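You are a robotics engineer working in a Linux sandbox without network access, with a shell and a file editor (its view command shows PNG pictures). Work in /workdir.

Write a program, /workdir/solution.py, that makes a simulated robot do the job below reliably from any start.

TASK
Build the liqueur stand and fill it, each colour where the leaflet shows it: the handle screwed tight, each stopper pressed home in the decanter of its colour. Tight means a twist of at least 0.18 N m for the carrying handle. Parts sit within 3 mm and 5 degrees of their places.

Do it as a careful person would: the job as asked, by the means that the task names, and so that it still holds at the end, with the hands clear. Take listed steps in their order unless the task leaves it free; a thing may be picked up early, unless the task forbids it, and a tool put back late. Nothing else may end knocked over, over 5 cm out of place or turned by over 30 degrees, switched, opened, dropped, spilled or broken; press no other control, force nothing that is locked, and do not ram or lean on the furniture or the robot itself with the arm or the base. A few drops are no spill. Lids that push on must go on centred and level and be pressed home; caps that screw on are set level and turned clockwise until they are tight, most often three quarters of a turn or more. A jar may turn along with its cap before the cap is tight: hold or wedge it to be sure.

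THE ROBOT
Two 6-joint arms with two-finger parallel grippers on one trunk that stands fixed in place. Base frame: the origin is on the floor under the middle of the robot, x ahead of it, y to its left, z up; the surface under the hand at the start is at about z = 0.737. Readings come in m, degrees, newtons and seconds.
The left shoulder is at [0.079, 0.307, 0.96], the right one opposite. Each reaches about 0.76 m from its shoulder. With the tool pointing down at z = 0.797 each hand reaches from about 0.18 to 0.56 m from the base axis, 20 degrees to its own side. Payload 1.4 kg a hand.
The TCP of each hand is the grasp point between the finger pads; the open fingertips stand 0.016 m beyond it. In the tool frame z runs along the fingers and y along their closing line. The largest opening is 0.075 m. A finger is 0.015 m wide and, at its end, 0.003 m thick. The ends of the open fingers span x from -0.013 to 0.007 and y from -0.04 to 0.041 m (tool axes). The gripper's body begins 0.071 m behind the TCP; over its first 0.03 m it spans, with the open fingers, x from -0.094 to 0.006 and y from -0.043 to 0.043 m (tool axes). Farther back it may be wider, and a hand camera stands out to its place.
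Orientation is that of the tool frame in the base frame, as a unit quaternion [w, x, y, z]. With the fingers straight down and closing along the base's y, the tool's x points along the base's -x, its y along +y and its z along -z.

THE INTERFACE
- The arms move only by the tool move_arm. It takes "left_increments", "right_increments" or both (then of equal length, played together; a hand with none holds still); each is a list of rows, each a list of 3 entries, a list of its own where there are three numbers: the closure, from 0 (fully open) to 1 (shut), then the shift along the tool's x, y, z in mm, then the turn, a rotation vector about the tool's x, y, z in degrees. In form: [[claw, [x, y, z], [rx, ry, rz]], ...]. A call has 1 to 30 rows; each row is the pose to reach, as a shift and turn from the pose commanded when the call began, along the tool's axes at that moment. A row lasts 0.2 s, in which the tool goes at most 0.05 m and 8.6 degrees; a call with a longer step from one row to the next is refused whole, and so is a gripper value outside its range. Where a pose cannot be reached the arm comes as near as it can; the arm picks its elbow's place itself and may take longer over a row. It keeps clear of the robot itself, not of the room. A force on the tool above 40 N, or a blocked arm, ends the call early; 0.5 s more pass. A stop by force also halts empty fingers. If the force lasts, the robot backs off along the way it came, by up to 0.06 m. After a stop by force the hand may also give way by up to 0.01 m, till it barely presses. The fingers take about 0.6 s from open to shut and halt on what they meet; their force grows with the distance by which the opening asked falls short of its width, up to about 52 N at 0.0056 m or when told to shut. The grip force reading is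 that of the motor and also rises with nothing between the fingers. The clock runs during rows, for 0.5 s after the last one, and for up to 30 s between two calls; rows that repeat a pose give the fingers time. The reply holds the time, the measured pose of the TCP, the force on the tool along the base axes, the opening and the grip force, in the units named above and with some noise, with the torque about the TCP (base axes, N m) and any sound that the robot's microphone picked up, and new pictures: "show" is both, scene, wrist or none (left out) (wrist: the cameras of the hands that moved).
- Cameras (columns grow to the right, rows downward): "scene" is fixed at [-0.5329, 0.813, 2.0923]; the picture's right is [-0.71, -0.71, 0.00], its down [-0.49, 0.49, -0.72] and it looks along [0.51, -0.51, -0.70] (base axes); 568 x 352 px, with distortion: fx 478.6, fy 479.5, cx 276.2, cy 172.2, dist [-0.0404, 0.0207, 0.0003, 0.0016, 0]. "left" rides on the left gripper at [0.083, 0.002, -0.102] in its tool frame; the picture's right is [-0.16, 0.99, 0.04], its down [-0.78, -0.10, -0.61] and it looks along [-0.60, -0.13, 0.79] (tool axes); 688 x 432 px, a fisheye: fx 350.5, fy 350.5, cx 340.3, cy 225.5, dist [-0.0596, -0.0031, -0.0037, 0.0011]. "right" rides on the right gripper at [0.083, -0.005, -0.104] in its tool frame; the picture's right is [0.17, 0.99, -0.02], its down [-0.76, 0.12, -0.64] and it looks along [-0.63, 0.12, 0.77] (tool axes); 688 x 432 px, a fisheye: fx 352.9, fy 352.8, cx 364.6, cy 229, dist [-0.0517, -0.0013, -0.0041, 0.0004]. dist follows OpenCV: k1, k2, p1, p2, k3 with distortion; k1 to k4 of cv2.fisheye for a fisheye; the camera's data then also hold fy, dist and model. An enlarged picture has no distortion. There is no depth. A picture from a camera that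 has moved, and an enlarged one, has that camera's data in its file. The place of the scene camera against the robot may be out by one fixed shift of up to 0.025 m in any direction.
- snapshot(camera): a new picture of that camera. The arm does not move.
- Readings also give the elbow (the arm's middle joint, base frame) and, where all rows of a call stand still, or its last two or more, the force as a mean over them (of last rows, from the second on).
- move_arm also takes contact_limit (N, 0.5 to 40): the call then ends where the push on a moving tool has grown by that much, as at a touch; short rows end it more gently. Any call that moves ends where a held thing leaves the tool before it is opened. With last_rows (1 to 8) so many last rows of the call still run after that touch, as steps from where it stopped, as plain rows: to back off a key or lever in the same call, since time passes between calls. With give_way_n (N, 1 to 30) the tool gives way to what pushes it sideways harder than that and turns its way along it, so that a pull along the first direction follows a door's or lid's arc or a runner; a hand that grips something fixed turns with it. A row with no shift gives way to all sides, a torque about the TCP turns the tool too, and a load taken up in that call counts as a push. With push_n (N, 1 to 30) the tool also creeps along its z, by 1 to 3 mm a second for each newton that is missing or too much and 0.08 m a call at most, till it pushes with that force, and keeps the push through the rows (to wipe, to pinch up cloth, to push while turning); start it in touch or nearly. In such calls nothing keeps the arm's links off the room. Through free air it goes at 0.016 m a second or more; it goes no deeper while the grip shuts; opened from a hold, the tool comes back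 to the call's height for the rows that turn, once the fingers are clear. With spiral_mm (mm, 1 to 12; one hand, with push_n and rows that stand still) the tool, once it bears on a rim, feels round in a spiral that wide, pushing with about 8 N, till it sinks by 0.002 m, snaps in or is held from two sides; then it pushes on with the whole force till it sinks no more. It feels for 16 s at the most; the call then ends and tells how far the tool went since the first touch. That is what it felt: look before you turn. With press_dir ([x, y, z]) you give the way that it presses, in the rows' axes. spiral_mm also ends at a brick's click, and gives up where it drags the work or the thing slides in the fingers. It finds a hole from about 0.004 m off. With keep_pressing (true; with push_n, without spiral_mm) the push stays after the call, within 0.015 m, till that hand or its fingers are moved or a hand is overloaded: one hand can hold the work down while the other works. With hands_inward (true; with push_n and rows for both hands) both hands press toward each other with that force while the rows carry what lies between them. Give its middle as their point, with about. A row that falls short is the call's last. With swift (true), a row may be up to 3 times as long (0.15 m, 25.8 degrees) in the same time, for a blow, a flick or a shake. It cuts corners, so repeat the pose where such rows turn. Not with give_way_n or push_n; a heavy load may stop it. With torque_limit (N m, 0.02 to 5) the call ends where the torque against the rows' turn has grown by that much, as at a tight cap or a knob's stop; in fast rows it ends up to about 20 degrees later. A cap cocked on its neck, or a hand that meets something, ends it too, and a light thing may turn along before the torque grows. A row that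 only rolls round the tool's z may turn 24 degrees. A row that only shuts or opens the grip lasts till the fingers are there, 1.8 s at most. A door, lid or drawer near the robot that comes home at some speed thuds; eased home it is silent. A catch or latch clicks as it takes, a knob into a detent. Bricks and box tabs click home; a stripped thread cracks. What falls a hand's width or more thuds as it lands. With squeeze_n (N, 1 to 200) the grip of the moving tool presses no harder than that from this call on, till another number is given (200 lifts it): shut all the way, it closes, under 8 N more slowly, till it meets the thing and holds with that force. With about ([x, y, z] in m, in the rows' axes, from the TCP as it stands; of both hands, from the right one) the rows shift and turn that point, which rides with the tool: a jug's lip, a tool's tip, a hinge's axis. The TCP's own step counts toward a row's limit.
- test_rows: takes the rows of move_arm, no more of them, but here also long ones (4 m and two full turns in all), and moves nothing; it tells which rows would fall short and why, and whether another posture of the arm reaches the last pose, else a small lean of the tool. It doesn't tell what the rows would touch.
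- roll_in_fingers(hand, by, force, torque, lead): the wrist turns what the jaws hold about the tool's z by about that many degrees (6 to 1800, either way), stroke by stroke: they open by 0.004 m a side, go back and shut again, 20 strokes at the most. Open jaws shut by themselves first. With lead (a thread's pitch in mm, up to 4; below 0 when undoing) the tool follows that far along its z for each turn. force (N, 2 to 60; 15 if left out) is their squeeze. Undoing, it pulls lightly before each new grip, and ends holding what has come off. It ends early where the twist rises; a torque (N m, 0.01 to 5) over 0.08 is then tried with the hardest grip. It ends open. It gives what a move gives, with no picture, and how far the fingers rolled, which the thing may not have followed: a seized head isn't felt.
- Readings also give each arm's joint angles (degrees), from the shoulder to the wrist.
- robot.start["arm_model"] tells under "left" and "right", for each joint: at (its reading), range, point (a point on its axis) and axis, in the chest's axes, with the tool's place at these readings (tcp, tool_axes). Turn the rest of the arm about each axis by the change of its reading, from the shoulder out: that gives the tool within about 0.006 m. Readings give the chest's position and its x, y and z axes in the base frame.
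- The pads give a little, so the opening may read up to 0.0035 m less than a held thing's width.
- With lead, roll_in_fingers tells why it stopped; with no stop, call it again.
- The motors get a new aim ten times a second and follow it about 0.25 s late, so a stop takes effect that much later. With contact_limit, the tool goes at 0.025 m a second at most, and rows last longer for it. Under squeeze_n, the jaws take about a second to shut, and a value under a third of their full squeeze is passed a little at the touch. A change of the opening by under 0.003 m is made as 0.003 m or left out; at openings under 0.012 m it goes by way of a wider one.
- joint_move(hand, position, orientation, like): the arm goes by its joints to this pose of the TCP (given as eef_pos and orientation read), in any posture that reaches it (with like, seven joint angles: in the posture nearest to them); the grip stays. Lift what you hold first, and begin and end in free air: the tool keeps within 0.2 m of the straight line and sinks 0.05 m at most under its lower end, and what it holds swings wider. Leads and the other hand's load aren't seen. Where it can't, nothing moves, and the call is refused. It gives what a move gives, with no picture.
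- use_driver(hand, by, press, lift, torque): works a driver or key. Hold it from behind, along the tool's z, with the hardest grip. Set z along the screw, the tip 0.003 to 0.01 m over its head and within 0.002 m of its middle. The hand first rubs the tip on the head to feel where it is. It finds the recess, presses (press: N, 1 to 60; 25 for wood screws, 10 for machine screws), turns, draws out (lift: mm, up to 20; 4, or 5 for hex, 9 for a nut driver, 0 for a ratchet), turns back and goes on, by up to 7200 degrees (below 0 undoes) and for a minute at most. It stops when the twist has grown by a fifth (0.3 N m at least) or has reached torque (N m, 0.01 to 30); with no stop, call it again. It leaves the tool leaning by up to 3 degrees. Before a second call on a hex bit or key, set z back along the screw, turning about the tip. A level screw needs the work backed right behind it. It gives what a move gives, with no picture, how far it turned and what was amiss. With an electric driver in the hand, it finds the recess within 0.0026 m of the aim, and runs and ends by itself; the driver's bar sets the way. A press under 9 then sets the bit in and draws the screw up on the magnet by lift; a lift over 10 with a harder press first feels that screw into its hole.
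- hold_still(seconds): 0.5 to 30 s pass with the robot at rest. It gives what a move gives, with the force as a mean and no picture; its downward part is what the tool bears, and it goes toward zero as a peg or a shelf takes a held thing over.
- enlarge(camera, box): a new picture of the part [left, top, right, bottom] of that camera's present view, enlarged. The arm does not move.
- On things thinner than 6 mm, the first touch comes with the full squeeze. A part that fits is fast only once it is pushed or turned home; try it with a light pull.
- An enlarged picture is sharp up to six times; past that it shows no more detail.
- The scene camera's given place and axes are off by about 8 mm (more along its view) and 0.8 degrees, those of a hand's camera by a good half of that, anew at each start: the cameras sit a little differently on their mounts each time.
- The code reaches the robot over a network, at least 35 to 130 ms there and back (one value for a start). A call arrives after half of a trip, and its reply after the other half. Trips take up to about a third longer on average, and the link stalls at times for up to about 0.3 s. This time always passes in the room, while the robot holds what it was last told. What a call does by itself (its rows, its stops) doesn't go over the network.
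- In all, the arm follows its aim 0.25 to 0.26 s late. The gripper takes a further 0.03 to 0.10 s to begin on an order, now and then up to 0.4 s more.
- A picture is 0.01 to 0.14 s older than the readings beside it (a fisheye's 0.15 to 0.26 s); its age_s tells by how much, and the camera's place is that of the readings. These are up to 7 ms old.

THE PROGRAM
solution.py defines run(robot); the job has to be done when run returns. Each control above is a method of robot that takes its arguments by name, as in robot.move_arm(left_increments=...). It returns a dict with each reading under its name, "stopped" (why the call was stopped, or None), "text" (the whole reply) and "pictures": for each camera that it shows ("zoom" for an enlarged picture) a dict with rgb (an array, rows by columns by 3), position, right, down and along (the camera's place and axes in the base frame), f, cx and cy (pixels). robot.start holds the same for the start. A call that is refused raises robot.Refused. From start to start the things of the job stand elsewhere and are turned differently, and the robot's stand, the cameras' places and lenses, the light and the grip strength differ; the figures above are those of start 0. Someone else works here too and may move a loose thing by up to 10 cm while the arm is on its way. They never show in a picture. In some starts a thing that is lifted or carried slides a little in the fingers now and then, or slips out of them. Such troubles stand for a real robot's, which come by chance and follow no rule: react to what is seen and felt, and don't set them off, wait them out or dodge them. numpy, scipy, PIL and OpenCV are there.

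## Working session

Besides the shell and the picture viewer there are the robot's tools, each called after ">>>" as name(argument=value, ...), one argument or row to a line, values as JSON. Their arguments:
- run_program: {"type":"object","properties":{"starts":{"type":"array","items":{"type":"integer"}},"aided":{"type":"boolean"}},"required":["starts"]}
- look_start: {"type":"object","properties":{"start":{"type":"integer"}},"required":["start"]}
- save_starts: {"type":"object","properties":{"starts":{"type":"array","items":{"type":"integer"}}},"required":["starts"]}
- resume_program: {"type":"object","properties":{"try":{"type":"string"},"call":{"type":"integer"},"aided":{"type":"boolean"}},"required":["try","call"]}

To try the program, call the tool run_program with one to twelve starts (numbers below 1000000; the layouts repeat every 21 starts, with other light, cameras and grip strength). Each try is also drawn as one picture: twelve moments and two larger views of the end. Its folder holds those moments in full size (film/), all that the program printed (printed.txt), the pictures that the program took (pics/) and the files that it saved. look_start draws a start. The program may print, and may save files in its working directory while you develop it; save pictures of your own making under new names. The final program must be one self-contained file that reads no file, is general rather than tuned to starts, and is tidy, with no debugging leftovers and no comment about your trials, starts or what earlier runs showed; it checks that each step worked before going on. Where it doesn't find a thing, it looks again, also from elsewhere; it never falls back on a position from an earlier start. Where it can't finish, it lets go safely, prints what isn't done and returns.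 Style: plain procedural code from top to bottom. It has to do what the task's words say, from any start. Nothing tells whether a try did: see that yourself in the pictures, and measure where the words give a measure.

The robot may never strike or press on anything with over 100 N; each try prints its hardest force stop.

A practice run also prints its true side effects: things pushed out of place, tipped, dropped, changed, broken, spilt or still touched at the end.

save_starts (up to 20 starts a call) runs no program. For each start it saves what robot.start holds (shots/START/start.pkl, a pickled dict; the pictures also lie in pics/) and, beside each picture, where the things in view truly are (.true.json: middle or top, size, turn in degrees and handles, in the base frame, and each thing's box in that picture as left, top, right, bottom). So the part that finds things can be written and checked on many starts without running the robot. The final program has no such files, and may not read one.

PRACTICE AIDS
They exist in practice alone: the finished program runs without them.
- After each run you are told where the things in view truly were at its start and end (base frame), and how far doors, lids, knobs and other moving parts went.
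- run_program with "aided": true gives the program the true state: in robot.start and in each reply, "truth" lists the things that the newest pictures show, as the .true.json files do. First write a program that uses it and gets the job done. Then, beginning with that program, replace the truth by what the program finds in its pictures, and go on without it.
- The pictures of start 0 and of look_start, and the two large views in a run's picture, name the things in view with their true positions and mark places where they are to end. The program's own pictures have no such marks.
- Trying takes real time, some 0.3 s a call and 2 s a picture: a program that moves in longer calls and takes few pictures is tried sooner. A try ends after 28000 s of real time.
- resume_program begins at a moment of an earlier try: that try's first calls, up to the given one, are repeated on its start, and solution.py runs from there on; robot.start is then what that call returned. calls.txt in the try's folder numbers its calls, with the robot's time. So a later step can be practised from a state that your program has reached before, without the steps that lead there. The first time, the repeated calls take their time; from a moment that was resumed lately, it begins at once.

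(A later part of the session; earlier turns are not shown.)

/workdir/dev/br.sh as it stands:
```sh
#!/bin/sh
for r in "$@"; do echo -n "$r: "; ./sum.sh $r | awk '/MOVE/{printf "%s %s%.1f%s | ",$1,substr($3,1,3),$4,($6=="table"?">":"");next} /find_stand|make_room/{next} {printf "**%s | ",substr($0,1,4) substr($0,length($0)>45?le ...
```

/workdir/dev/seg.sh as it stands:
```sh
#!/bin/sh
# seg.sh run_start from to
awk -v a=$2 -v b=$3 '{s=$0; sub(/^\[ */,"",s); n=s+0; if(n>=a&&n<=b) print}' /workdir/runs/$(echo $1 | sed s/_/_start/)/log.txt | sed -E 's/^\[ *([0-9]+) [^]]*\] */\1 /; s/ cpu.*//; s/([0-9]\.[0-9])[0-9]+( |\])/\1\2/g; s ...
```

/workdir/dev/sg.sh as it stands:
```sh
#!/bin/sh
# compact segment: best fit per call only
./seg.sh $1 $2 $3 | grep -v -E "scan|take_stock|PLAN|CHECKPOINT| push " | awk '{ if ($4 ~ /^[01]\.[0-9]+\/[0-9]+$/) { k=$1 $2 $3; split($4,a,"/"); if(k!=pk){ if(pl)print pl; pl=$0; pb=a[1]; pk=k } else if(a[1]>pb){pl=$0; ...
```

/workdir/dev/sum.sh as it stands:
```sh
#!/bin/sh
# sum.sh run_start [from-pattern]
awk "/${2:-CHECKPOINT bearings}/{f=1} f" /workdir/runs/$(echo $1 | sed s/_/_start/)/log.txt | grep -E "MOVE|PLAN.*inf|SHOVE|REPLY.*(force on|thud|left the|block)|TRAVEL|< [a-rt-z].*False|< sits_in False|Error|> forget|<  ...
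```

>>> run_program(
  starts=[317,319,321,324,325,326,327,329,332,335],
)

```text
start 317: the program ran to its end; ended at 1109 s after 747 calls; force stops 0; side effects: none; picture: runs/034_start317/film.png
truly, at the start (base frame, m): liqueur stand base middle [0.532, -0.204, 0.778], turned -93.0 degrees; brass pillar middle [0.335, -0.034, 0.768], turned -93.0 degrees; brass pillar middle [0.465, 0.188, 0.768], turned -163.0 degrees; brass pillar middle [0.337, 0.029, 0.768], turned -113.0 degrees; brass pillar middle [0.396, 0.23, 0.768], turned -55.0 degrees; gallery plate middle [0.58, 0.101, 0.767], turned -105.0 degrees; opaline glass middle [0.661, -0.248, 0.772], turned -156.0 degrees; opaline glass middle [0.336, -0.661, 0.772], turned -153.0 degrees; opaline glass middle [0.524, -0.498, 0.772], turned 78.0 degrees; opaline glass middle [0.606, -0.455, 0.772], turned 132.0 degrees; opaline glass middle [0.518, -0.429, 0.772], turned 174.0 degrees; opaline glass middle [0.37, -0.291, 0.772], turned 52.0 degrees; opaline decanter middle [0.328, -0.202, 0.804], turned 110.0 degrees; opaline decanter middle [0.605, -0.589, 0.804], turned -80.0 degrees; carrying handle middle [0.477, -0.671, 0.759], turned -148.0 degrees; stopper middle [0.44, -0.025, 0.755], turned -60.0 degrees
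truly, at the end (base frame, m): liqueur stand base middle [0.53, -0.186, 0.778], turned -117.0 degrees; brass pillar middle [0.545, -0.316, 0.779], turned -104.0 degrees; brass pillar middle [0.643, -0.122, 0.779], turned 108.0 degrees; brass pillar middle [0.418, -0.25, 0.779], turned 168.0 degrees; brass pillar middle [0.516, -0.058, 0.779], turned -42.0 degrees; gallery plate middle [0.531, -0.187, 0.798], turned -117.0 degrees; opaline glass middle [0.611, -0.16, 0.796], turned 114.0 degrees; opaline glass middle [0.583, -0.213, 0.796], turned 60.0 degrees; opaline glass middle [0.556, -0.269, 0.796], turned 108.0 degrees; opaline glass middle [0.506, -0.106, 0.796], turned 133.0 degrees; opaline glass middle [0.45, -0.216, 0.796], turned -155.0 degrees; opaline glass middle [0.479, -0.162, 0.796], turned -144.0 degrees; opaline decanter middle [0.556, -0.136, 0.829], turned 57.0 degrees; opaline decanter middle [0.504, -0.24, 0.829], turned -13.0 degrees; carrying handle middle [0.53, -0.186, 0.863], turned -88.0 degrees; stopper middle [0.557, -0.136, 0.895], turned 74.0 degrees
The stand is built and filled.

start 319: the program ran to its end; ended at 1155 s after 722 calls; force stops 0; side effects: none; picture: runs/034_start319/film.png
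truly, at the start (base frame, m): liqueur stand base middle [0.586, -0.057, 0.778], turned -93.0 degrees; brass pillar middle [0.422, 0.436, 0.768], turned 173.0 degrees; brass pillar middle [0.484, 0.103, 0.768], turned -158.0 degrees; brass pillar middle [0.547, 0.374, 0.768], turned -168.0 degrees; brass pillar middle [0.381, 0.166, 0.768], turned 18.0 degrees; gallery plate middle [0.711, 0.291, 0.771], turned 95.0 degrees; opaline glass middle [0.433, -0.193, 0.772], turned -20.0 degrees; opaline glass middle [0.727, 0.018, 0.772], turned 70.0 degrees; opaline glass middle [0.485, -0.383, 0.772], turned 128.0 degrees; opaline glass middle [0.495, -0.229, 0.772], turned -36.0 degrees; opaline glass middle [0.427, 0.022, 0.772], turned 129.0 degrees; opaline glass middle [0.703, -0.501, 0.772], turned -6.0 degrees; opaline decanter middle [0.602, -0.357, 0.802], turned -75.0 degrees; opaline decanter middle [0.524, -0.29, 0.802], turned -99.0 degrees; carrying handle middle [0.752, -0.266, 0.76], turned 90.0 degrees; stopper middle [0.431, 0.069, 0.757], turned -63.0 degrees
truly, at the end (base frame, m): liqueur stand base middle [0.559, -0.032, 0.778], turned -115.0 degrees; brass pillar middle [0.542, 0.087, 0.779], turned 110.0 degrees; brass pillar middle [0.456, -0.095, 0.779], turned -159.0 degrees; brass pillar middle [0.662, 0.03, 0.779], turned 170.0 degrees; brass pillar middle [0.576, -0.151, 0.779], turned -10.0 degrees; gallery plate middle [0.559, -0.032, 0.796], turned 65.0 degrees; opaline glass middle [0.584, -0.106, 0.795], turned -82.0 degrees; opaline glass middle [0.634, -0.005, 0.795], turned 59.0 degrees; opaline glass middle [0.61, -0.056, 0.795], turned 176.0 degrees; opaline glass middle [0.486, -0.06, 0.795], turned 140.0 degrees; opaline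 glass middle [0.534, 0.042, 0.795], turned 150.0 degrees; opaline glass middle [0.511, -0.009, 0.795], turned 23.0 degrees; opaline decanter middle [0.581, 0.017, 0.825], turned -110.0 degrees; opaline decanter middle [0.535, -0.08, 0.825], turned -74.0 degrees; carrying handle middle [0.559, -0.032, 0.856], turned -171.0 degrees; stopper middle [0.581, 0.017, 0.886], turned 178.0 degrees
The stand is built and filled.

start 321: the program ran to its end; ended at 1115 s after 692 calls; force stops 0; side effects: none; picture: runs/034_start321/film.png
truly, at the start (base frame, m): liqueur stand base middle [0.51, -0.08, 0.772], turned -96.0 degrees; brass pillar middle [0.471, 0.09, 0.763], turned 66.0 degrees; brass pillar middle [0.389, 0.039, 0.763], turned 65.0 degrees; brass pillar middle [0.459, 0.376, 0.763], turned 55.0 degrees; brass pillar middle [0.641, 0.08, 0.763], turned 31.0 degrees; gallery plate middle [0.598, 0.26, 0.762], turned -74.0 degrees; opaline glass middle [0.367, -0.446, 0.767], turned -50.0 degrees; opaline glass middle [0.5, -0.467, 0.767], turned -180.0 degrees; opaline glass middle [0.679, -0.12, 0.767], turned 102.0 degrees; opaline glass middle [0.572, -0.375, 0.767], turned -68.0 degrees; opaline glass middle [0.327, -0.115, 0.767], turned -130.0 degrees; opaline glass middle [0.514, -0.276, 0.767], turned 166.0 degrees; opaline decanter middle [0.35, -0.234, 0.798], turned 154.0 degrees; opaline decanter middle [0.689, -0.025, 0.798], turned -127.0 degrees; carrying handle middle [0.42, -0.368, 0.755], turned -32.0 degrees; stopper middle [0.374, -0.06, 0.751], turned 80.0 degrees
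truly, at the end (base frame, m): liqueur stand base middle [0.494, -0.067, 0.772], turned -111.0 degrees; brass pillar middle [0.521, -0.188, 0.774], turned 54.0 degrees; brass pillar middle [0.393, -0.14, 0.774], turned 25.0 degrees; brass pillar middle [0.467, 0.053, 0.774], turned -36.0 degrees; brass pillar middle [0.594, 0.005, 0.774], turned -4.0 degrees; gallery plate middle [0.494, -0.067, 0.791], turned -111.0 degrees; opaline glass middle [0.547, -0.087, 0.79], turned -23.0 degrees; opaline glass middle [0.526, -0.142, 0.79], turned -141.0 degrees; opaline glass middle [0.567, -0.034, 0.79], turned 140.0 degrees; opaline glass middle [0.463, 0.007, 0.79], turned -20.0 degrees; opaline glass middle [0.421, -0.102, 0.79], turned -113.0 degrees; opaline glass middle [0.441, -0.048, 0.79], turned -157.0 degrees; opaline decanter middle [0.513, -0.017, 0.821], turned 134.0 degrees; opaline decanter middle [0.475, -0.119, 0.821], turned 178.0 degrees; carrying handle middle [0.494, -0.067, 0.853], turned 117.0 degrees; stopper middle [0.513, -0.017, 0.884], turned 75.0 degrees
The stand is built and filled.

start 324: the program ran to its end; ended at 1088 s after 689 calls; force stops 0; side effects: none; picture: runs/034_start324/film.png
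truly, at the start (base frame, m): liqueur stand base middle [0.507, -0.068, 0.772], turned -82.0 degrees; brass pillar middle [0.367, 0.012, 0.763], turned -108.0 degrees; brass pillar middle [0.507, 0.24, 0.763], turned -75.0 degrees; brass pillar middle [0.37, -0.078, 0.763], turned 170.0 degrees; brass pillar middle [0.467, 0.103, 0.763], turned -156.0 degrees; gallery plate middle [0.639, 0.209, 0.763], turned 54.0 degrees; opaline glass middle [0.565, -0.349, 0.766], turned -133.0 degrees; opaline glass middle [0.444, -0.455, 0.766], turned 100.0 degrees; opaline glass middle [0.693, -0.401, 0.766], turned 171.0 degrees; opaline glass middle [0.369, -0.276, 0.766], turned 69.0 degrees; opaline glass middle [0.469, -0.388, 0.766], turned -109.0 degrees; opaline glass middle [0.692, -0.254, 0.766], turned -143.0 degrees; opaline decanter middle [0.598, -0.249, 0.797], turned -118.0 degrees; opaline decanter middle [0.679, -0.537, 0.797], turned 3.0 degrees; carrying handle middle [0.528, -0.422, 0.755], turned 103.0 degrees; stopper middle [0.343, 0.356, 0.751], turned -152.0 degrees
truly, at the end (base frame, m): liqueur stand base middle [0.506, -0.068, 0.772], turned -83.0 degrees; brass pillar middle [0.585, -0.16, 0.773], turned -94.0 degrees; brass pillar middle [0.56, 0.04, 0.773], turned -133.0 degrees; brass pillar middle [0.452, -0.176, 0.773], turned 158.0 degrees; brass pillar middle [0.427, 0.024, 0.773], turned -171.0 degrees; gallery plate middle [0.506, -0.069, 0.79], turned 97.0 degrees; opaline glass middle [0.445, -0.019, 0.789], turned -93.0 degrees; opaline glass middle [0.458, -0.132, 0.789], turned 159.0 degrees; opaline glass middle [0.452, -0.075, 0.789], turned 165.0 degrees; opaline glass middle [0.561, -0.061, 0.789], turned 59.0 degrees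; opaline glass middle [0.568, -0.119, 0.789], turned -126.0 degrees; opaline glass middle [0.553, -0.005, 0.789], turned 136.0 degrees; opaline decanter middle [0.513, -0.123, 0.819], turned -41.0 degrees; opaline decanter middle [0.501, -0.014, 0.819], turned -12.0 degrees; carrying handle middle [0.506, -0.068, 0.851], turned -82.0 degrees; stopper middle [0.513, -0.123, 0.881], turned 173.0 degrees
The stand is built and filled.

start 325: the program ran to its end; ended at 1366 s after 873 calls; force stops 0; side effects: none; picture: runs/034_start325/film.png
truly, at the start (base frame, m): liqueur stand base middle [0.546, -0.149, 0.77], turned -91.0 degrees; brass pillar middle [0.542, 0.047, 0.76], turned -106.0 degrees; brass pillar middle [0.395, 0.107, 0.76], turned -19.0 degrees; brass pillar middle [0.579, 0.325, 0.76], turned -52.0 degrees; brass pillar middle [0.536, 0.231, 0.76], turned -74.0 degrees; gallery plate middle [0.678, 0.12, 0.76], turned 69.0 degrees; opaline glass middle [0.569, -0.345, 0.764], turned -174.0 degrees; opaline glass middle [0.587, -0.407, 0.764], turned 145.0 degrees; opaline glass middle [0.396, -0.328, 0.764], turned 72.0 degrees; opaline glass middle [0.696, -0.225, 0.764], turned -62.0 degrees; opaline glass middle [0.375, -0.46, 0.764], turned -120.0 degrees; opaline glass middle [0.66, -0.594, 0.764], turned -151.0 degrees; opaline decanter middle [0.396, -0.193, 0.796], turned -10.0 degrees; opaline decanter middle [0.642, -0.465, 0.796], turned -20.0 degrees; carrying handle middle [0.557, -0.497, 0.752], turned -111.0 degrees; stopper middle [0.523, 0.146, 0.748], turned 91.0 degrees
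truly, at the end (base frame, m): liqueur stand base middle [0.51, -0.151, 0.77], turned -115.0 degrees; brass pillar middle [0.53, -0.277, 0.771], turned -71.0 degrees; brass pillar middle [0.402, -0.218, 0.771], turned -133.0 degrees; brass pillar middle [0.619, -0.083, 0.771], turned -70.0 degrees; brass pillar middle [0.491, -0.024, 0.771], turned -130.0 degrees; gallery plate middle [0.51, -0.151, 0.79], turned 66.0 degrees; opaline glass middle [0.482, -0.072, 0.788], turned 178.0 degrees; opaline glass middle [0.458, -0.127, 0.788], turned -174.0 degrees; opaline glass middle [0.433, -0.181, 0.788], turned -81.0 degrees; opaline glass middle [0.589, -0.119, 0.788], turned -138.0 degrees; opaline glass middle [0.54, -0.23, 0.788], turned -153.0 degrees; opaline glass middle [0.564, -0.175, 0.788], turned -51.0 degrees; opaline decanter middle [0.486, -0.203, 0.82], turned 22.0 degrees; opaline decanter middle [0.534, -0.099, 0.82], turned 4.0 degrees; carrying handle middle [0.51, -0.151, 0.854], turned 36.0 degrees; stopper middle [0.486, -0.203, 0.887], turned 165.0 degrees
The stand is built and filled.

start 326: the program ran to its end; ended at 929 s after 615 calls; force stops 0; side effects: none; picture: runs/034_start326/film.png
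truly, at the start (base frame, m): liqueur stand base middle [0.476, 0.33, 0.77], turned 37.0 degrees; brass pillar middle [0.276, 0.537, 0.761], turned 169.0 degrees; brass pillar middle [0.389, 0.588, 0.761], turned 20.0 degrees; brass pillar middle [0.275, 0.603, 0.761], turned -124.0 degrees; brass pillar middle [0.289, 0.488, 0.761], turned 119.0 degrees; gallery plate middle [0.517, 0.701, 0.761], turned 75.0 degrees; opaline glass middle [0.686, -0.041, 0.765], turned 147.0 degrees; opaline glass middle [0.654, 0.013, 0.765], turned -68.0 degrees; opaline glass middle [0.648, 0.113, 0.765], turned 101.0 degrees; opaline glass middle [0.343, -0.065, 0.765], turned -47.0 degrees; opaline glass middle [0.451, -0.081, 0.765], turned -39.0 degrees; opaline glass middle [0.374, 0.163, 0.765], turned -80.0 degrees; opaline decanter middle [0.365, 0.059, 0.796], turned 97.0 degrees; opaline decanter middle [0.59, 0.095, 0.796], turned 165.0 degrees; carrying handle middle [0.405, 0.0, 0.753], turned 2.0 degrees; stopper middle [0.374, 0.689, 0.749], turned -87.0 degrees
truly, at the end (base frame, m): liqueur stand base middle [0.476, 0.329, 0.77], turned 37.0 degrees; brass pillar middle [0.435, 0.213, 0.772], turned 56.0 degrees; brass pillar middle [0.354, 0.322, 0.772], turned -27.0 degrees; brass pillar middle [0.599, 0.336, 0.772], turned -138.0 degrees; brass pillar middle [0.518, 0.445, 0.772], turned 0.0 degrees; gallery plate middle [0.477, 0.329, 0.789], turned 37.0 degrees; opaline glass middle [0.464, 0.25, 0.788], turned 175.0 degrees; opaline glass middle [0.557, 0.318, 0.788], turned -16.0 degrees; opaline glass middle [0.511, 0.284, 0.788], turned -141.0 degrees; opaline glass middle [0.397, 0.339, 0.788], turned -174.0 degrees; opaline glass middle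 [0.489, 0.407, 0.788], turned 24.0 degrees; opaline glass middle [0.442, 0.374, 0.788], turned -26.0 degrees; opaline decanter middle [0.52, 0.362, 0.819], turned 149.0 degrees; opaline decanter middle [0.432, 0.295, 0.819], turned -124.0 degrees; carrying handle middle [0.476, 0.329, 0.851], turned -50.0 degrees; stopper middle [0.52, 0.362, 0.882], turned 121.0 degrees
The stand is built and filled.

start 327: the program ran to its end; ended at 1179 s after 720 calls; force stops 0; side effects: none; picture: runs/034_start327/film.png
truly, at the start (base frame, m): liqueur stand base middle [0.527, 0.025, 0.78], turned -103.0 degrees; brass pillar middle [0.489, 0.352, 0.77], turned -131.0 degrees; brass pillar middle [0.365, 0.382, 0.77], turned 75.0 degrees; brass pillar middle [0.415, 0.108, 0.77], turned 43.0 degrees; brass pillar middle [0.365, 0.124, 0.77], turned -150.0 degrees; gallery plate middle [0.623, 0.381, 0.769], turned -60.0 degrees; opaline glass middle [0.615, -0.368, 0.774], turned 142.0 degrees; opaline glass middle [0.532, -0.202, 0.774], turned -82.0 degrees; opaline glass middle [0.404, -0.132, 0.774], turned -26.0 degrees; opaline glass middle [0.432, -0.192, 0.774], turned 115.0 degrees; opaline glass middle [0.415, 0.063, 0.774], turned 102.0 degrees; opaline glass middle [0.504, -0.268, 0.774], turned -51.0 degrees; opaline decanter middle [0.548, -0.394, 0.805], turned -163.0 degrees; opaline decanter middle [0.721, -0.185, 0.805], turned -43.0 degrees; carrying handle middle [0.679, -0.072, 0.762], turned -141.0 degrees; stopper middle [0.342, 0.467, 0.759], turned -111.0 degrees
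truly, at the end (base frame, m): liqueur stand base middle [0.527, 0.025, 0.78], turned -104.0 degrees; brass pillar middle [0.617, 0.109, 0.781], turned 146.0 degrees; brass pillar middle [0.438, -0.058, 0.781], turned -57.0 degrees; brass pillar middle [0.486, 0.14, 0.781], turned -134.0 degrees; brass pillar middle [0.568, -0.09, 0.781], turned 177.0 degrees; gallery plate middle [0.527, 0.025, 0.798], turned -104.0 degrees; opaline glass middle [0.472, 0.038, 0.797], turned -151.0 degrees; opaline glass middle [0.461, -0.018, 0.797], turned -61.0 degrees; opaline glass middle [0.486, 0.094, 0.797], turned 33.0 degrees; opaline glass middle [0.567, -0.043, 0.797], turned 63.0 degrees; opaline glass middle [0.594, 0.067, 0.797], turned 125.0 degrees; opaline glass middle [0.581, 0.011, 0.797], turned 2.0 degrees; opaline decanter middle [0.515, -0.028, 0.828], turned -105.0 degrees; opaline decanter middle [0.54, 0.078, 0.828], turned -77.0 degrees; carrying handle middle [0.527, 0.025, 0.86], turned 88.0 degrees; stopper middle [0.515, -0.028, 0.89], turned 148.0 degrees
The stand is built and filled.

start 329: the program ran to its end; ended at 1095 s after 705 calls; force stops 0; side effects: none; picture: runs/034_start329/film.png
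truly, at the start (base frame, m): liqueur stand base middle [0.552, -0.147, 0.784], turned -2.0 degrees; brass pillar middle [0.502, 0.04, 0.774], turned -11.0 degrees; brass pillar middle [0.389, 0.052, 0.774], turned 20.0 degrees; brass pillar middle [0.384, 0.004, 0.774], turned -144.0 degrees; brass pillar middle [0.527, 0.177, 0.757], turned 85.0 degrees; gallery plate middle [0.644, 0.116, 0.775], turned -99.0 degrees; opaline glass middle [0.432, -0.275, 0.778], turned -11.0 degrees; opaline glass middle [0.632, -0.47, 0.778], turned -132.0 degrees; opaline glass middle [0.482, -0.362, 0.778], turned 2.0 degrees; opaline glass middle [0.471, -0.415, 0.778], turned -58.0 degrees; opaline glass middle [0.56, -0.379, 0.778], turned -67.0 degrees; opaline glass middle [0.418, -0.383, 0.778], turned 1.0 degrees; opaline decanter middle [0.406, -0.498, 0.811], turned 119.0 degrees; opaline decanter middle [0.49, -0.617, 0.811], turned -103.0 degrees; carrying handle middle [0.642, -0.566, 0.766], turned -12.0 degrees; stopper middle [0.407, 0.199, 0.762], turned -42.0 degrees
truly, at the end (base frame, m): liqueur stand base middle [0.552, -0.148, 0.784], turned -3.0 degrees; brass pillar middle [0.664, -0.08, 0.786], turned 17.0 degrees; brass pillar middle [0.658, -0.224, 0.786], turned -41.0 degrees; brass pillar middle [0.447, -0.071, 0.786], turned -160.0 degrees; brass pillar middle [0.44, -0.214, 0.786], turned 44.0 degrees; gallery plate middle [0.552, -0.147, 0.804], turned 177.0 degrees; opaline glass middle [0.494, -0.085, 0.803], turned -63.0 degrees; opaline glass middle [0.616, -0.091, 0.803], turned -134.0 degrees; opaline glass middle [0.556, -0.087, 0.803], turned -120.0 degrees; opaline glass middle [0.488, -0.205, 0.803], turned 149.0 degrees;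 opaline glass middle [0.61, -0.209, 0.803], turned -105.0 degrees; opaline glass middle [0.548, -0.206, 0.803], turned -172.0 degrees; opaline decanter middle [0.493, -0.145, 0.835], turned -167.0 degrees; opaline decanter middle [0.61, -0.15, 0.835], turned -58.0 degrees; carrying handle middle [0.552, -0.148, 0.87], turned 151.0 degrees; stopper middle [0.493, -0.145, 0.902], turned 128.0 degrees
The stand is built and filled.

start 332: the program ran to its end; ended at 1170 s after 795 calls; force stops 0; side effects: none; picture: runs/034_start332/film.png
truly, at the start (base frame, m): liqueur stand base middle [0.639, 0.03, 0.764], turned -97.0 degrees; brass pillar middle [0.453, 0.327, 0.756], turned 146.0 degrees; brass pillar middle [0.462, 0.134, 0.756], turned 107.0 degrees; brass pillar middle [0.531, 0.141, 0.756], turned -17.0 degrees; brass pillar middle [0.485, 0.01, 0.756], turned 177.0 degrees; gallery plate middle [0.693, 0.285, 0.756], turned -107.0 degrees; opaline glass middle [0.447, 0.088, 0.759], turned 73.0 degrees; opaline glass middle [0.458, -0.088, 0.759], turned -107.0 degrees; opaline glass middle [0.403, -0.183, 0.759], turned -59.0 degrees; opaline glass middle [0.481, -0.037, 0.759], turned -77.0 degrees; opaline glass middle [0.666, -0.246, 0.759], turned 53.0 degrees; opaline glass middle [0.565, -0.156, 0.759], turned 82.0 degrees; opaline decanter middle [0.748, -0.408, 0.788], turned -9.0 degrees; opaline decanter middle [0.672, -0.159, 0.788], turned 133.0 degrees; carrying handle middle [0.535, -0.365, 0.748], turned -35.0 degrees; stopper middle [0.469, 0.39, 0.744], turned -119.0 degrees
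truly, at the end (base frame, m): liqueur stand base middle [0.603, 0.031, 0.764], turned -120.0 degrees; brass pillar middle [0.597, 0.147, 0.766], turned 165.0 degrees; brass pillar middle [0.707, 0.082, 0.766], turned 135.0 degrees; brass pillar middle [0.61, -0.085, 0.766], turned -75.0 degrees; brass pillar middle [0.5, -0.02, 0.766], turned 134.0 degrees; gallery plate middle [0.603, 0.031, 0.782], turned -120.0 degrees; opaline glass middle [0.586, 0.105, 0.781], turned 31.0 degrees; opaline glass middle [0.531, 0.01, 0.781], turned -112.0 degrees; opaline glass middle [0.558, 0.056, 0.781], turned -56.0 degrees; opaline glass middle [0.677, 0.052, 0.781], turned -134.0 degrees; opaline glass middle [0.649, 0.004, 0.781], turned 139.0 degrees; opaline glass middle [0.622, -0.042, 0.781], turned 63.0 degrees; opaline decanter middle [0.577, -0.014, 0.81], turned -33.0 degrees; opaline decanter middle [0.629, 0.077, 0.81], turned 131.0 degrees; carrying handle middle [0.603, 0.031, 0.84], turned -45.0 degrees; stopper middle [0.577, -0.014, 0.869], turned 99.0 degrees
The stand is built and filled.

start 335: the program ran to its end; ended at 1101 s after 671 calls; force stops 0; side effects: none; picture: runs/034_start335/film.png
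truly, at the start (base frame, m): liqueur stand base middle [0.504, -0.085, 0.77], turned -71.0 degrees; brass pillar middle [0.395, 0.061, 0.761], turned -92.0 degrees; brass pillar middle [0.439, 0.247, 0.761], turned 88.0 degrees; brass pillar middle [0.447, 0.392, 0.761], turned -34.0 degrees; brass pillar middle [0.364, 0.021, 0.761], turned -105.0 degrees; gallery plate middle [0.579, 0.265, 0.764], turned 90.0 degrees; opaline glass middle [0.678, -0.216, 0.765], turned 112.0 degrees; opaline glass middle [0.373, -0.226, 0.765], turned -34.0 degrees; opaline glass middle [0.724, -0.441, 0.765], turned 170.0 degrees; opaline glass middle [0.51, -0.51, 0.765], turned 69.0 degrees; opaline glass middle [0.374, -0.145, 0.765], turned -20.0 degrees; opaline glass middle [0.364, -0.515, 0.765], turned 73.0 degrees; opaline decanter middle [0.652, -0.29, 0.794], turned 149.0 degrees; opaline decanter middle [0.757, -0.23, 0.794], turned -111.0 degrees; carrying handle middle [0.445, -0.393, 0.754], turned -159.0 degrees; stopper middle [0.526, 0.089, 0.75], turned 88.0 degrees
truly, at the end (base frame, m): liqueur stand base middle [0.504, -0.085, 0.77], turned -71.0 degrees; brass pillar middle [0.597, -0.155, 0.772], turned -154.0 degrees; brass pillar middle [0.412, -0.015, 0.772], turned 74.0 degrees; brass pillar middle [0.533, 0.028, 0.772], turned -140.0 degrees; brass pillar middle [0.476, -0.198, 0.772], turned -142.0 degrees; gallery plate middle [0.505, -0.086, 0.788], turned 109.0 degrees; opaline glass middle [0.537, -0.016, 0.787], turned 102.0 degrees; opaline glass middle [0.555, -0.069, 0.787], turned -31.0 degrees; opaline glass middle [0.574, -0.12, 0.787], turned -129.0 degrees; opaline glass middle [0.455, -0.103, 0.787], turned -33.0 degrees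; opaline glass middle [0.474, -0.153, 0.787], turned -47.0 degrees; opaline decanter middle [0.488, -0.038, 0.816], turned 112.0 degrees; opaline decanter middle [0.523, -0.134, 0.816], turned -70.0 degrees; carrying handle middle [0.504, -0.085, 0.847], turned 39.0 degrees; stopper middle [0.488, -0.038, 0.875], turned 160.0 degrees; stopper middle [0.523, -0.134, 0.875], turned -157.0 degrees
The stand is built and filled.
```

```bash
cd /workdir/dev; ./br.sh 034_317 034_319 034_321 034_324 034_325 034_326 034_327 034_329 034_332 034_335 | cut -c1-900; ls ../runs/034_start317 ../runs/034_start317/film
```

```text
034_317: 120 pil1.3 | 141 pil1.1 | 163 pil1.0 | 202 pil0.9 | 228 pla2.8> | 248 pla1.1 | 339 han1.3 | 462 gla1.4 | 489 gla1.4 | 512 gla0.8 | 535 gla1.0 | 559 gla0.8 | 583 gla0.8 | 607 dec0.6 | 632 dec0.7 | 657 sto2.4 | 700 sto1.4 | 
034_319: 97 han4.3> | **118 < sits_in False | 118 pil1.5 | 143 pil1.4 | 167 pil1.1 | 191 pil1.3 | 245 pla1.4 | 300 han1.3 | 419 gla4.1 | 444 gla1.6 | 468 gla1.1 | 495 gla1.5 | 519 gla1.1 | 545 gla1.0 | 569 dec1.2 | 594 dec0.5 | 618 sto1.9 | 671 sto2.1 | 
034_321: 119 pil1.3 | 144 pil1.2 | 166 pil0.8 | 188 pil0.8 | 210 pla0.7 | 264 han1.3 | 401 gla1.3 | 424 gla1.6 | 450 gla0.9 | 473 gla1.0 | 495 gla0.9 | 521 gla0.8 | 544 dec0.6 | 569 dec1.1 | 594 sto3.0 | **599 < pick False | 599 sto3.2 | 647 sto1.5 | 
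034_324: 106 sto3.8> | **125 > forget stopperblue | **125 < sits_in False | 128 pil1.1 | **131 > forget glasspink | 150 pil1.2 | 174 pil0.8 | 198 pil0.9 | 219 pla0.9 | 245 han1.4 | 396 gla1.4 | 422 gla0.9 | 449 gla0.8 | 472 gla2.4 | **477 > forget glasspink | 500 gla1.7 | 526 gla1.0 | 549 dec0.5 | 572 dec0.8 | 597 sto1.4 | 643 sto1.6 | 
034_325: 92 dec0.3> | 143 pil1.3 | 166 pil1.4 | 191 pil0.9 | 220 pil1.0 | 243 pla6.0> | 262 pla3.6 | 407 han1.9 | 546 gla0.9 | **550 > forget glasspink | **551 > forget glasspink | **551 < pick False | 551 gla0.9 | 574 gla0.8 | 599 gla0.7 | 624 gla1.4 | 649 gla1.5 | 675 gla0.8 | 697 dec0.8 | **709 ight hand): the held thing left | **709 TRAVEL right False | **709 < lead_in False | **710 > forget decanterblue | 713 dec3.3 | 741 dec0.4 | 765 sto1.4 | 811 sto1.5 | 
034_326: 83 pil1.1 | 105 pil0.8 | 128 pil0.8 | 151 pil0.8 | 174 pla3.1 | 201 han1.6 | 301 gla1.4 | 328 gla2.1 | 354 gla1.5 | 380 gla1.0 | 404 gla0.8 | 430 gla0.8 | 454 dec0.4 | 478 dec0.5 | 502 sto4.3> | 522 sto1.9 | 571 sto1.5 | 
034_327: 147 pil1.4 | **158 ft hand): the held thing left t | **159 > forget pillarbrass | **159 < pick False | 164 pil1.3 | 189 pil1.1 | 217 pil0.9 | 239 pil4.2 | 263 pla0.6 | 289 han3.6 | 433 gla1.2 | 457 gla1.1 | 483 gla1.0 | 508 gla1.7 | 531 gla1.2 | 556 gla1.1 | 579 dec1.1 | 607 dec0.5 | 633 sto2.1 | 678 sto1.4 | 
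034_329: 94 pil1.4 | 118 pil1.1 | 142 pil0.8 | 169 pil7.3> | 191 pil3.3 | 214 pla5.5 | 244 han1.4 | 375 gla1.2 | 399 gla1.2 | 425 gla0.8 | 450 gla1.0 | **463 ight hand): the held thing left | **463 TRAVEL right False | **463 < lead_in False | **464 > forget glassblue | 467 gla4.2 | 491 gla0.9 | 515 gla0.8 | 542 dec1.3 | 568 dec0.4 | **577 ght hand): the held thing left  | 591 sto2.0 | 640 sto3.4> | **660 < sits_in False | 660 sto1.5 | 
034_332: 83 gla0.3> | **87 > forget glasspink | 108 gla0.4> | 128 pil1.7 | 153 pil1.7 | 194 pil1.2 | 219 pil1.2 | **224 > forget glasspink | 275 pla1.0 | 328 han1.6 | 465 gla1.2 | 489 gla1.3 | 513 gla1.2 | 539 gla2.7 | 564 gla1.7 | 594 gla1.4 | 622 dec1.8 | 652 dec0.9 | **656 > forget decanterpink | **656 < pick False | 659 dec1.9 | 682 sto2.0 | 728 sto4.2> | 747 sto1.6 | 
034_335: 97 pil1.2 | 118 pil1.2 | 140 pil0.9 | 163 pil0.9 | 184 pla4.5 | 207 han1.1 | 344 gla1.6 | 369 gla1.6 | 395 gla1.4 | 420 gla1.0 | 445 gla0.8 | 468 gla0.9 | 492 dec0.9 | 516 dec0.7 | **526 ight hand): the held thing left | 541 sto7.8> | 561 sto1.8 | 607 sto3.8> | 626 sto1.6 | 
../runs/034_start317:
calls.txt
ck_120.pkl
ck_141.pkl
ck_163.pkl
ck_202.pkl
ck_228.pkl
ck_248.pkl
ck_339.pkl
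ck_462.pkl
ck_489.pkl
ck_512.pkl
ck_535.pkl
ck_559.pkl
ck_583.pkl
ck_607.pkl
ck_632.pkl
ck_657.pkl
ck_700.pkl
ck_746.pkl
ck_91.pkl
film
film.png
fits.pkl
log.txt
pics
printed.txt
solution.py
truth.pkl

../runs/034_start317/film:
00_0s.png
01_34s.png
02_76s.png
03_132s.png
04_197s.png
05_273s.png
06_380s.png
07_524s.png
08_700s.png
09_870s.png
10_1023s.png
11_1109s.png
```

View /workdir/runs/034_start325/film.png

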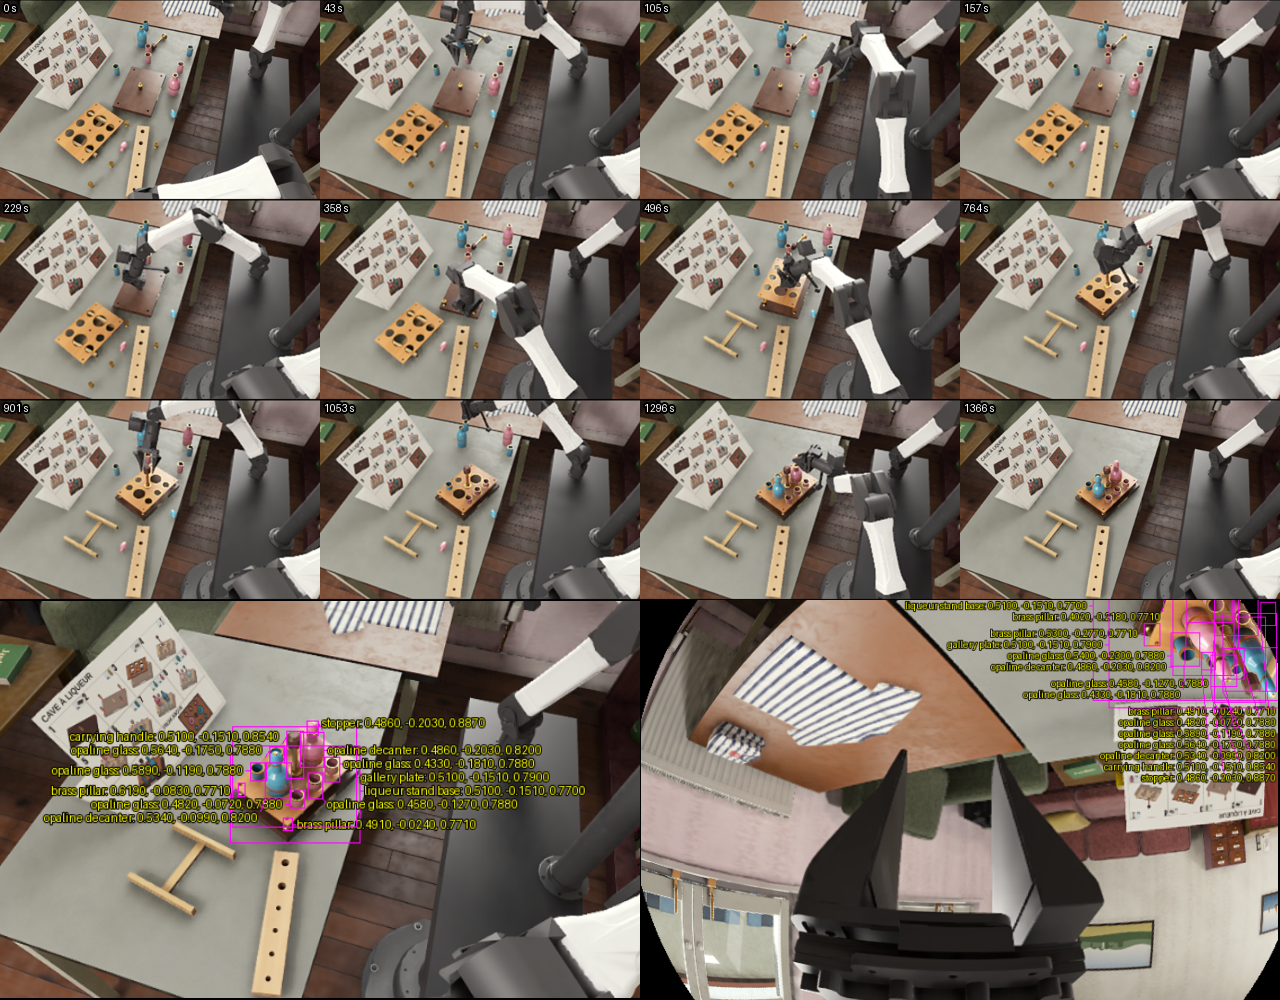

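```bash
cd /workdir/dev; ./sg.sh 034_329 574 592 | cut -c1-230; echo; ./sg.sh 034_335 523 541 | cut -c1-230
```

```text
574 glide r [-0.6 -0.5 -35.8] miss [1.5 -0.2 -0.3] Fz 1.2 w 37.0 
575 measure decanter 0.72/438 d [0.0 0.0 0.1] [0.0 -0.1] foot [388.0 -504.8 -0.6]
576 glide r [-1.5 0.2 -3.5] miss [0.4 0.4 0.2] Fz 0.9 w 37.0 
577 REPLY {} right joints allow a turn about the tool's z of: [80.0, -160.0] / stopped in row 1 (right hand): the held t
578 glide r [-0.1 -0.0 40.] miss [-1.8 1.1 -3.2] Fz -4.1 w 23.2 
579 in_hand decanter 0.72/341 d [-0.0 0.0 -1.3] [0.2 -0.8] foot [385.3 -502.4 34.6]
579 < pick True
579 > lead_in right dictpink
582 in_hand decanter 0.75/341 d [-0.1 0.1 -0.0] [0.2 0.4] foot [484.4 -155.9 79.9]
583 stand plate 0.92/291 d [-1.0 -0.0 -1.2] [-0.0 0.0] foot [543.8 -158.1 51.6]
584 glide r [0.9 1.2 -19.5] miss [-0.8 -0.2 -0.1] Fz -0.5 w 23.2 
585 in_hand decanter 0.77/341 d [0. -0.1 -0.0] [0.2 0.3] foot [484.5 -155.1 60.1]
585 stand plate 0.93/292 d [-0.4 0.6 0.2] [-0.0 0.0] foot [543.4 -157.5 51.9]
585 > sink right [486.7 -153.6 890.1] dictpink 4
586 glide r [0.1 0.9 -11.2] miss [-0.0 -0.9 -0.3] Fz -1. w 23.2 
587 glide r [0.2 0.9 -5.6] miss [-0.3 -0.6 0.2] Fz -0.6 w 23.2 
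588 glide r [0.3 0.6 -22.2] miss [-0.2 -0.6 1.7] Fz 4.1 w 23.2 
588 < sink True
588 < lead_in True
590 glide r [-0.0 0.3 40.] miss [1.3 0.3 -0.1] Fz -1.1 w 36.6 
590 > sits_in right decanterpink dictpink
591 sits_in decanter 0.74/398 d [-0.0 0.3 0.4] [0.4 0.0] foot [484.6 -154.1 23.2]
591 < sits_in True
591 < bring decanterpink
591 > press_home dictblue
591 > bring stopper dictblue
591 MOVE stopper 2.0 right decanter [358.7 -185.2 771.] [0.5 0.0 -0.8] [-0.0 1. -0.] grip [6.9 0. 28.2] 39
591 > pick dict

523 measure decanter 0.69/489 d [-0.1 0.4 -1.] [0.6 0.0] foot [646.0 -293. -1.7]
524 glide r [-0.3 1.0 -6.2] miss [1.2 -0.5 2.2] Fz 0.6 w 34.8 
525 glide r [-1.2 0.5 -2.2] miss [0.5 -0.0 0.1] Fz 0.8 w 34.8 
526 REPLY {} right joints allow a turn about the tool's z of: [120.0, -110.0] / stopped in row 2 (right hand): the held 
527 glide r [0. 0.0 40.] miss [-3.7 0.1 -5.8] Fz -3.3 w 20.4 
528 in_hand decanter 0.65/397 d [0.8 -0.2 1.7] [1.7 -0.0] foot [641.3 -292.9 34.2]
528 < pick True
528 > lead_in right dictblue
532 in_hand decanter 0.74/379 d [0.0 0.2 -0.1] [-0.0 -0.5] foot [484.2 -37.8 75.1]
533 stand plate 0.77/256 d [-0.1 0.3 -0.4] [0.0 0.0] foot [500.9 -88.0 46.7]
534 glide r [0.0 -0.1 -20.1] miss [0.4 -0.8 0.3] Fz -2.3 w 20.4 
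535 in_hand decanter 0.73/382 d [0.0 -0.3 0.0] [-0.1 -0.1] foot [484.9 -39.9 55.4]
535 stand plate 0.84/110 d [0.0 -0.4 -0.] [0.2 0.0] foot [500.9 -88.5 46.8]
535 > sink right [484.9 -39.5 864.0] dictblue 4
536 glide r [-0.6 0.8 -11.9] miss [0.4 0.3 1.9] Fz 0. w 20.4 
537 glide r [-0.3 -0.3 -7.9] miss [0.1 0.0 0.7] Fz -0.2 w 20.4 
538 glide r [-0.0 -0.0 -19.1] miss [0.9 0.3 2.1] Fz 2.6 w 20.4 
538 < sink True
538 < lead_in True
540 glide r [-0.0 -0.0 40.] miss [1.3 1.5 0.5] Fz -1.7 w 34.1 
540 > sits_in right decanterblue dictblue
541 sits_in decanter 0.64/469 d [0.9 0.6 0.5] [1.3 -1.2] foot [483.8 -37.4 21.7]
541 < sits_in True
541 < bring decanterblue
541 > press_home dictpink
541 > bring stopper dictpink
541 MOVE stopper 7.7 left table [659.9 5.0 763.6] [0.5 -0.5 -0.6] [0.8 0.4 0.3] grip [9.1 0. 30.9] 30
541 > pick dict
```

```bash
cd /workdir/dev; cat x7.py; cat mk.sh; ls; sed -n 1,120p shim.py
```

```text
_swing,_gap=swing,handle_gap
def swing(h,*a,**k):
    r=_swing(h,*a,**k);log('  swing',round(np.degrees(a[2][-1])),arms[h]['force'],arms[h]['torque'],arms[h]['width']);return r
def handle_gap(h,H,p):
    DEV['fitlog']=0;r=_gap(h,H,p);DEV['fitlog']=1;log('  gap',r and round(r*1000,2),_short(p['T']),round(np.degrees(yaw_of(p['T'])),1));return r

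_gb,_play=get_bearings,play
def play(h,*a,**k):
    r=_play(h,*a,**k);A=arms[h]
    if sys._getframe(1).f_code.co_name in('push_down','drag'): log('  push',tool_pose(h)[:3,3]*1000,np.degrees(tool_pose(h)[2,:2]),np.degrees(A['q']-A['aim']).round(1),A['force'],A['torque'])
    return r
def get_bearings():
    DEV['fitlog']=0;base,plan=_gb();inventory();log(plan);checkpoint('bearings');DEV['fitlog']=1
    return base,plan
def main(robot):
    _run(robot);checkpoint('end')
    r=robot.snapshot(camera='scene');pickle.dump((robot.start.get('truth'),r.get('truth')),open('truth.pkl','wb'))
#!/bin/sh
cd /workdir; cat src/*.py dev/shim.py "$@" > solution.py; python3 -m py_compile solution.py && wc -l solution.py
a1.py
a2.py
a3.py
a4.py
a5.py
a6.py
a6b.py
a7.py
a8.py
b1.py
b2.py
b3.py
b4.py
b5.py
b6.py
b7.py
br.sh
c1.py
c2.py
c3.py
c4.py
d1.py
d2.py
d3.py
d4.py
d5.py
d6.py
d7.py
e1.py
e2.py
e3.py
f1.py
f2.py
f3.py
f4.py
f5.py
f6.py
fake.py
g1.py
g2.py
geofit.py
gv.py
h1.py
h2.py
h3.py
h4.py
h5.py
k.py
k1.py
kin0.py
layout.py
lib.py
mk.sh
mont.py
old70.py
rep.py
seg.sh
sg.sh
shim.py
show.py
sim.py
sk.py
sol_027.py
st.py
sum.sh
t1.py
t2.py
t3.py
t4.py
t5.py
t6.py
t7.py
t8.py
t9.py
why.py
x1.py
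x2.py
x3.py
x4.py
x5.py
x6.py
x7.py
x8.py
x9.py
# ======== dev instrumentation
import time, pickle, os, sys, traceback
np.set_printoptions(precision=2,suppress=True,linewidth=220)
DEV={'clock':0,'n':0,'t0':time.time(),'fits':[],'views':[],'log':open('log.txt','w'),'depth':0}
def log(*a):
    print(f"[{DEV['n']:4d} {DEV.get('clock',0):6.1f} {time.time()-DEV['t0']:5.0f}]"+' '*DEV['depth'],*a,file=DEV['log'],flush=True)
class Spy:
    def __init__(s,robot): s.r=robot;s.start=robot.start;s.Refused=robot.Refused
    def __getattr__(s,name):
        def f(**k):
            r=getattr(s.r,name)(**k);DEV['n']+=1;DEV['clock']=r.get('clock',DEV.get('clock',0));DEV['r']=r
            if r.get('truth'): DEV['truth']=r['truth']
            if r.get('stopped') or 'sound' in r.get('text','').lower() or 'heard' in r.get('text','').lower() or set(k)&{'push_n','torque_limit','contact_limit'}:
                log('REPLY',{a:b for a,b in k.items() if 'incr' not in a},' / '.join(l for l in r['text'].split('\n') if not l.startswith(('left_','right_','chest','clock')))[:500])
            return r
        return f
def _short(x):
    if isinstance(x,dict): return x.get('kind','view' if 'rgb' in x else 'dict')+(str(x.get('colour') or '')) if 'count' not in x else f"match {x['match']:.2f}/{x['count']}"
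    if isinstance(x,np.ndarray): return str(x[:3,3]*1000) if x.shape==(4,4) else str(x) if x.size<8 else f'arr{x.shape}'
    if isinstance(x,float): return f'{x:.4g}'
    if isinstance(x,(list,tuple)): return '('+','.join(_short(y) for y in x[:8])+')'
    return str(x)[:60]
def trace(*names):
    for name in names:
        if name not in globals(): continue
        def w(*a,_f=globals()[name],_n=name,**k):
            log('>',_n,*map(_short,a));DEV['depth']+=1;t=time.process_time()
            try: r=_f(*a,**k)
            finally: DEV['depth']-=1
            log('<',_n,_short(r),f'cpu {time.process_time()-t:.1f}');return r
        globals()[name]=w
_look,_fit,_glide,_adjust=look,fit,glide,adjust_arms
def bare(t): return {k:v for k,v in t.items() if k in('kind','T','box','rough','colour','opening','mounted')}
def look(hand,*a,**k):
    v=_look(hand,*a,**k)
    if v: v['n']=DEV['n'];DEV['views'].append(dict({k:x for k,x in v.items() if k not in('rgb','cache')},by=sys._getframe(1).f_code.co_name,scale=world['scale'],table=world['table'],things=[bare(t) for t in world['things']]))
    return v
def fit(view,thing,*a,**k):
    f=_fit(view,thing,*a,**k)
    if f:
        fr=sys._getframe(1)
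        while fr.f_code.co_name in('best_fit','close_fit','resting_fit','<genexpr>','<listcomp>','w','best_of'): fr=fr.f_back
        c=f['centre'];d=((f['T']@c)[:3,3]-(thing['T']@c)[:3,3])*1000
        DEV['fits'].append(dict(n=view['n'],kind=thing['kind'],T0=thing['T'],T=f['T'],X=f['X'],match=f['match'],by=fr.f_code.co_name,pix=project(view,to_world(f['X'],seen_outline(view,thing,f['X'],7)[0])).astype(np.float32)))
        if DEV.get('fitlog',1) and fr.f_code.co_name not in('scan','discover'): log('  fit',fr.f_code.co_name,thing['kind'],f"{f['match']:.2f}/{f['count']}",'d',d,'axis',np.degrees(f['T'][:3,2]),'foot',(f['T'][:3,3]-[0,0,world['table']])*1000)
    return f
def glide(hand,T,*a,**k):
    T0=tool_pose(hand);r=_glide(hand,T,*a,**k);N=tool_pose(hand)
    log('  glide',hand[0],(T[:3,3]-T0[:3,3])*1000,'miss',(N[:3,3]-T[:3,3])*1000,np.degrees(turn_vector(N[:3,:3]@T[:3,:3].T)),'F',arms[hand]['force'],arms[hand]['torque'],'w',round(arms[hand]['width']*1000,1),r or '')
    return r
def adjust_arms():
    m=_adjust();log('  adjust',m[-12:].round(1),round(world['scale']*244,1),round(world['table'],4));return m
def checkpoint(name):
    w={k:v for k,v in world.items() if k not in('robot','views')}
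    pickle.dump((w,{h:{k:v for k,v in a.items() if k!='lens'}|{'lens':dict(a['lens'],rgb=np.zeros((432,688,0)))} for h,a in arms.items()},DEV['n']),open(f"ck_{DEV['n']}.pkl",'wb'));log('CHECKPOINT',name,DEV['n'])
def restore(robot,path):
    w,a,n=pickle.load(open(path,'rb'));world.update({'failures':[]}|w,robot=robot);arms.update(a);DEV['n']=n
def finish():
    pickle.dump((DEV['views'],DEV['fits']),open('fits.pkl','wb'));log('END cpu',time.process_time())
def truth_things(tr,base):
    out=[]
    for t in tr:
        k=t['name'].split()[-1];th={'kind':k};a=np.radians(t['yaw'])
        if k in SLAB: th['T']=pose([*t['centre'][:2],t['foot_top_z'][0]],about(2,a))
        elif t['tilt']<45: th['T']=pose([*t['centre'][:2],t['foot_top_z'][0]])
        else:
            R=about(2,a+(np.pi if k=='stopper' else 0))@about(1,np.pi/2);th['T']=pose([*t['centre'][:2],t['foot_top_z'][0]+radius_of(k)],R)@pose((0,0,-height_of(k)/2))
        out.append(th)
    B=[t for t in out if t['kind']=='base'][0]['T'];C=pose(base['T'][:3,3],about(2,wrap(yaw_of(base['T'])-yaw_of(B),np.pi)*.3))@pose(-B[:3,3])
    return [dict(t,T=C@t['T']) for t in out if t['kind']!='base']
def inventory():
    for t in world['things']: log('  have',t['kind'],t.get('colour'),middle_of(t)*1000,'up' if upright(t) else 'lying',round(t.get('match',0),2))
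_plan=plan_move
def plan_move(*a):
    t=time.process_time();m=_plan(*a)
    m=dict({'to':a[1]},**m)
    log('PLAN',a[0][0]['kind'],round(m['cost'],2),m.get('hand'),'direct' if m['to'] is a[1] else 'RELAY '+m['to']['host']['kind'],_short(m.get('tool')),m['tool'][:3,2] if 'tool' in m else '','to',_short(pose_of(m['to'])),f'cpu {time.process_time()-t:.0f}');return m
_carry=carry_out
def carry_out(m):
    checkpoint('move '+m['thing']['kind']);log('MOVE',m['thing']['kind'],round(m['cost'],2),m['hand'],m['to']['host']['kind'] if 'to' in m else f"SHOVE {m['push']*1000}",_short(m['tool']),m['tool'][:3,2],m['tool'][:3,1],'grip',_short(m.get('T')),round(m['opening']*1000));return _carry(m)
trace('find_base','calibrate','pick','lead_in','sits_in','forget','take_stock','scan','read_plan','find_front','set_aside','bring','screw_in','press_home','make_room','fetch_early','handy_pose','sink','find_stand_again','push_down')
_travel=travel
def travel(h,q):
    t=time.process_time();r=_travel(h,q)
    if not r or time.process_time()-t>5: log('  TRAVEL',h,r,f'cpu {time.process_time()-t:.0f}')
    return r
_run=run
def run(robot):
    try: main(Spy(robot))
    except Exception: log(traceback.format_exc());print('CRASH',traceback.format_exc().strip().split('\n')[-1])
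    finally: finish()
```

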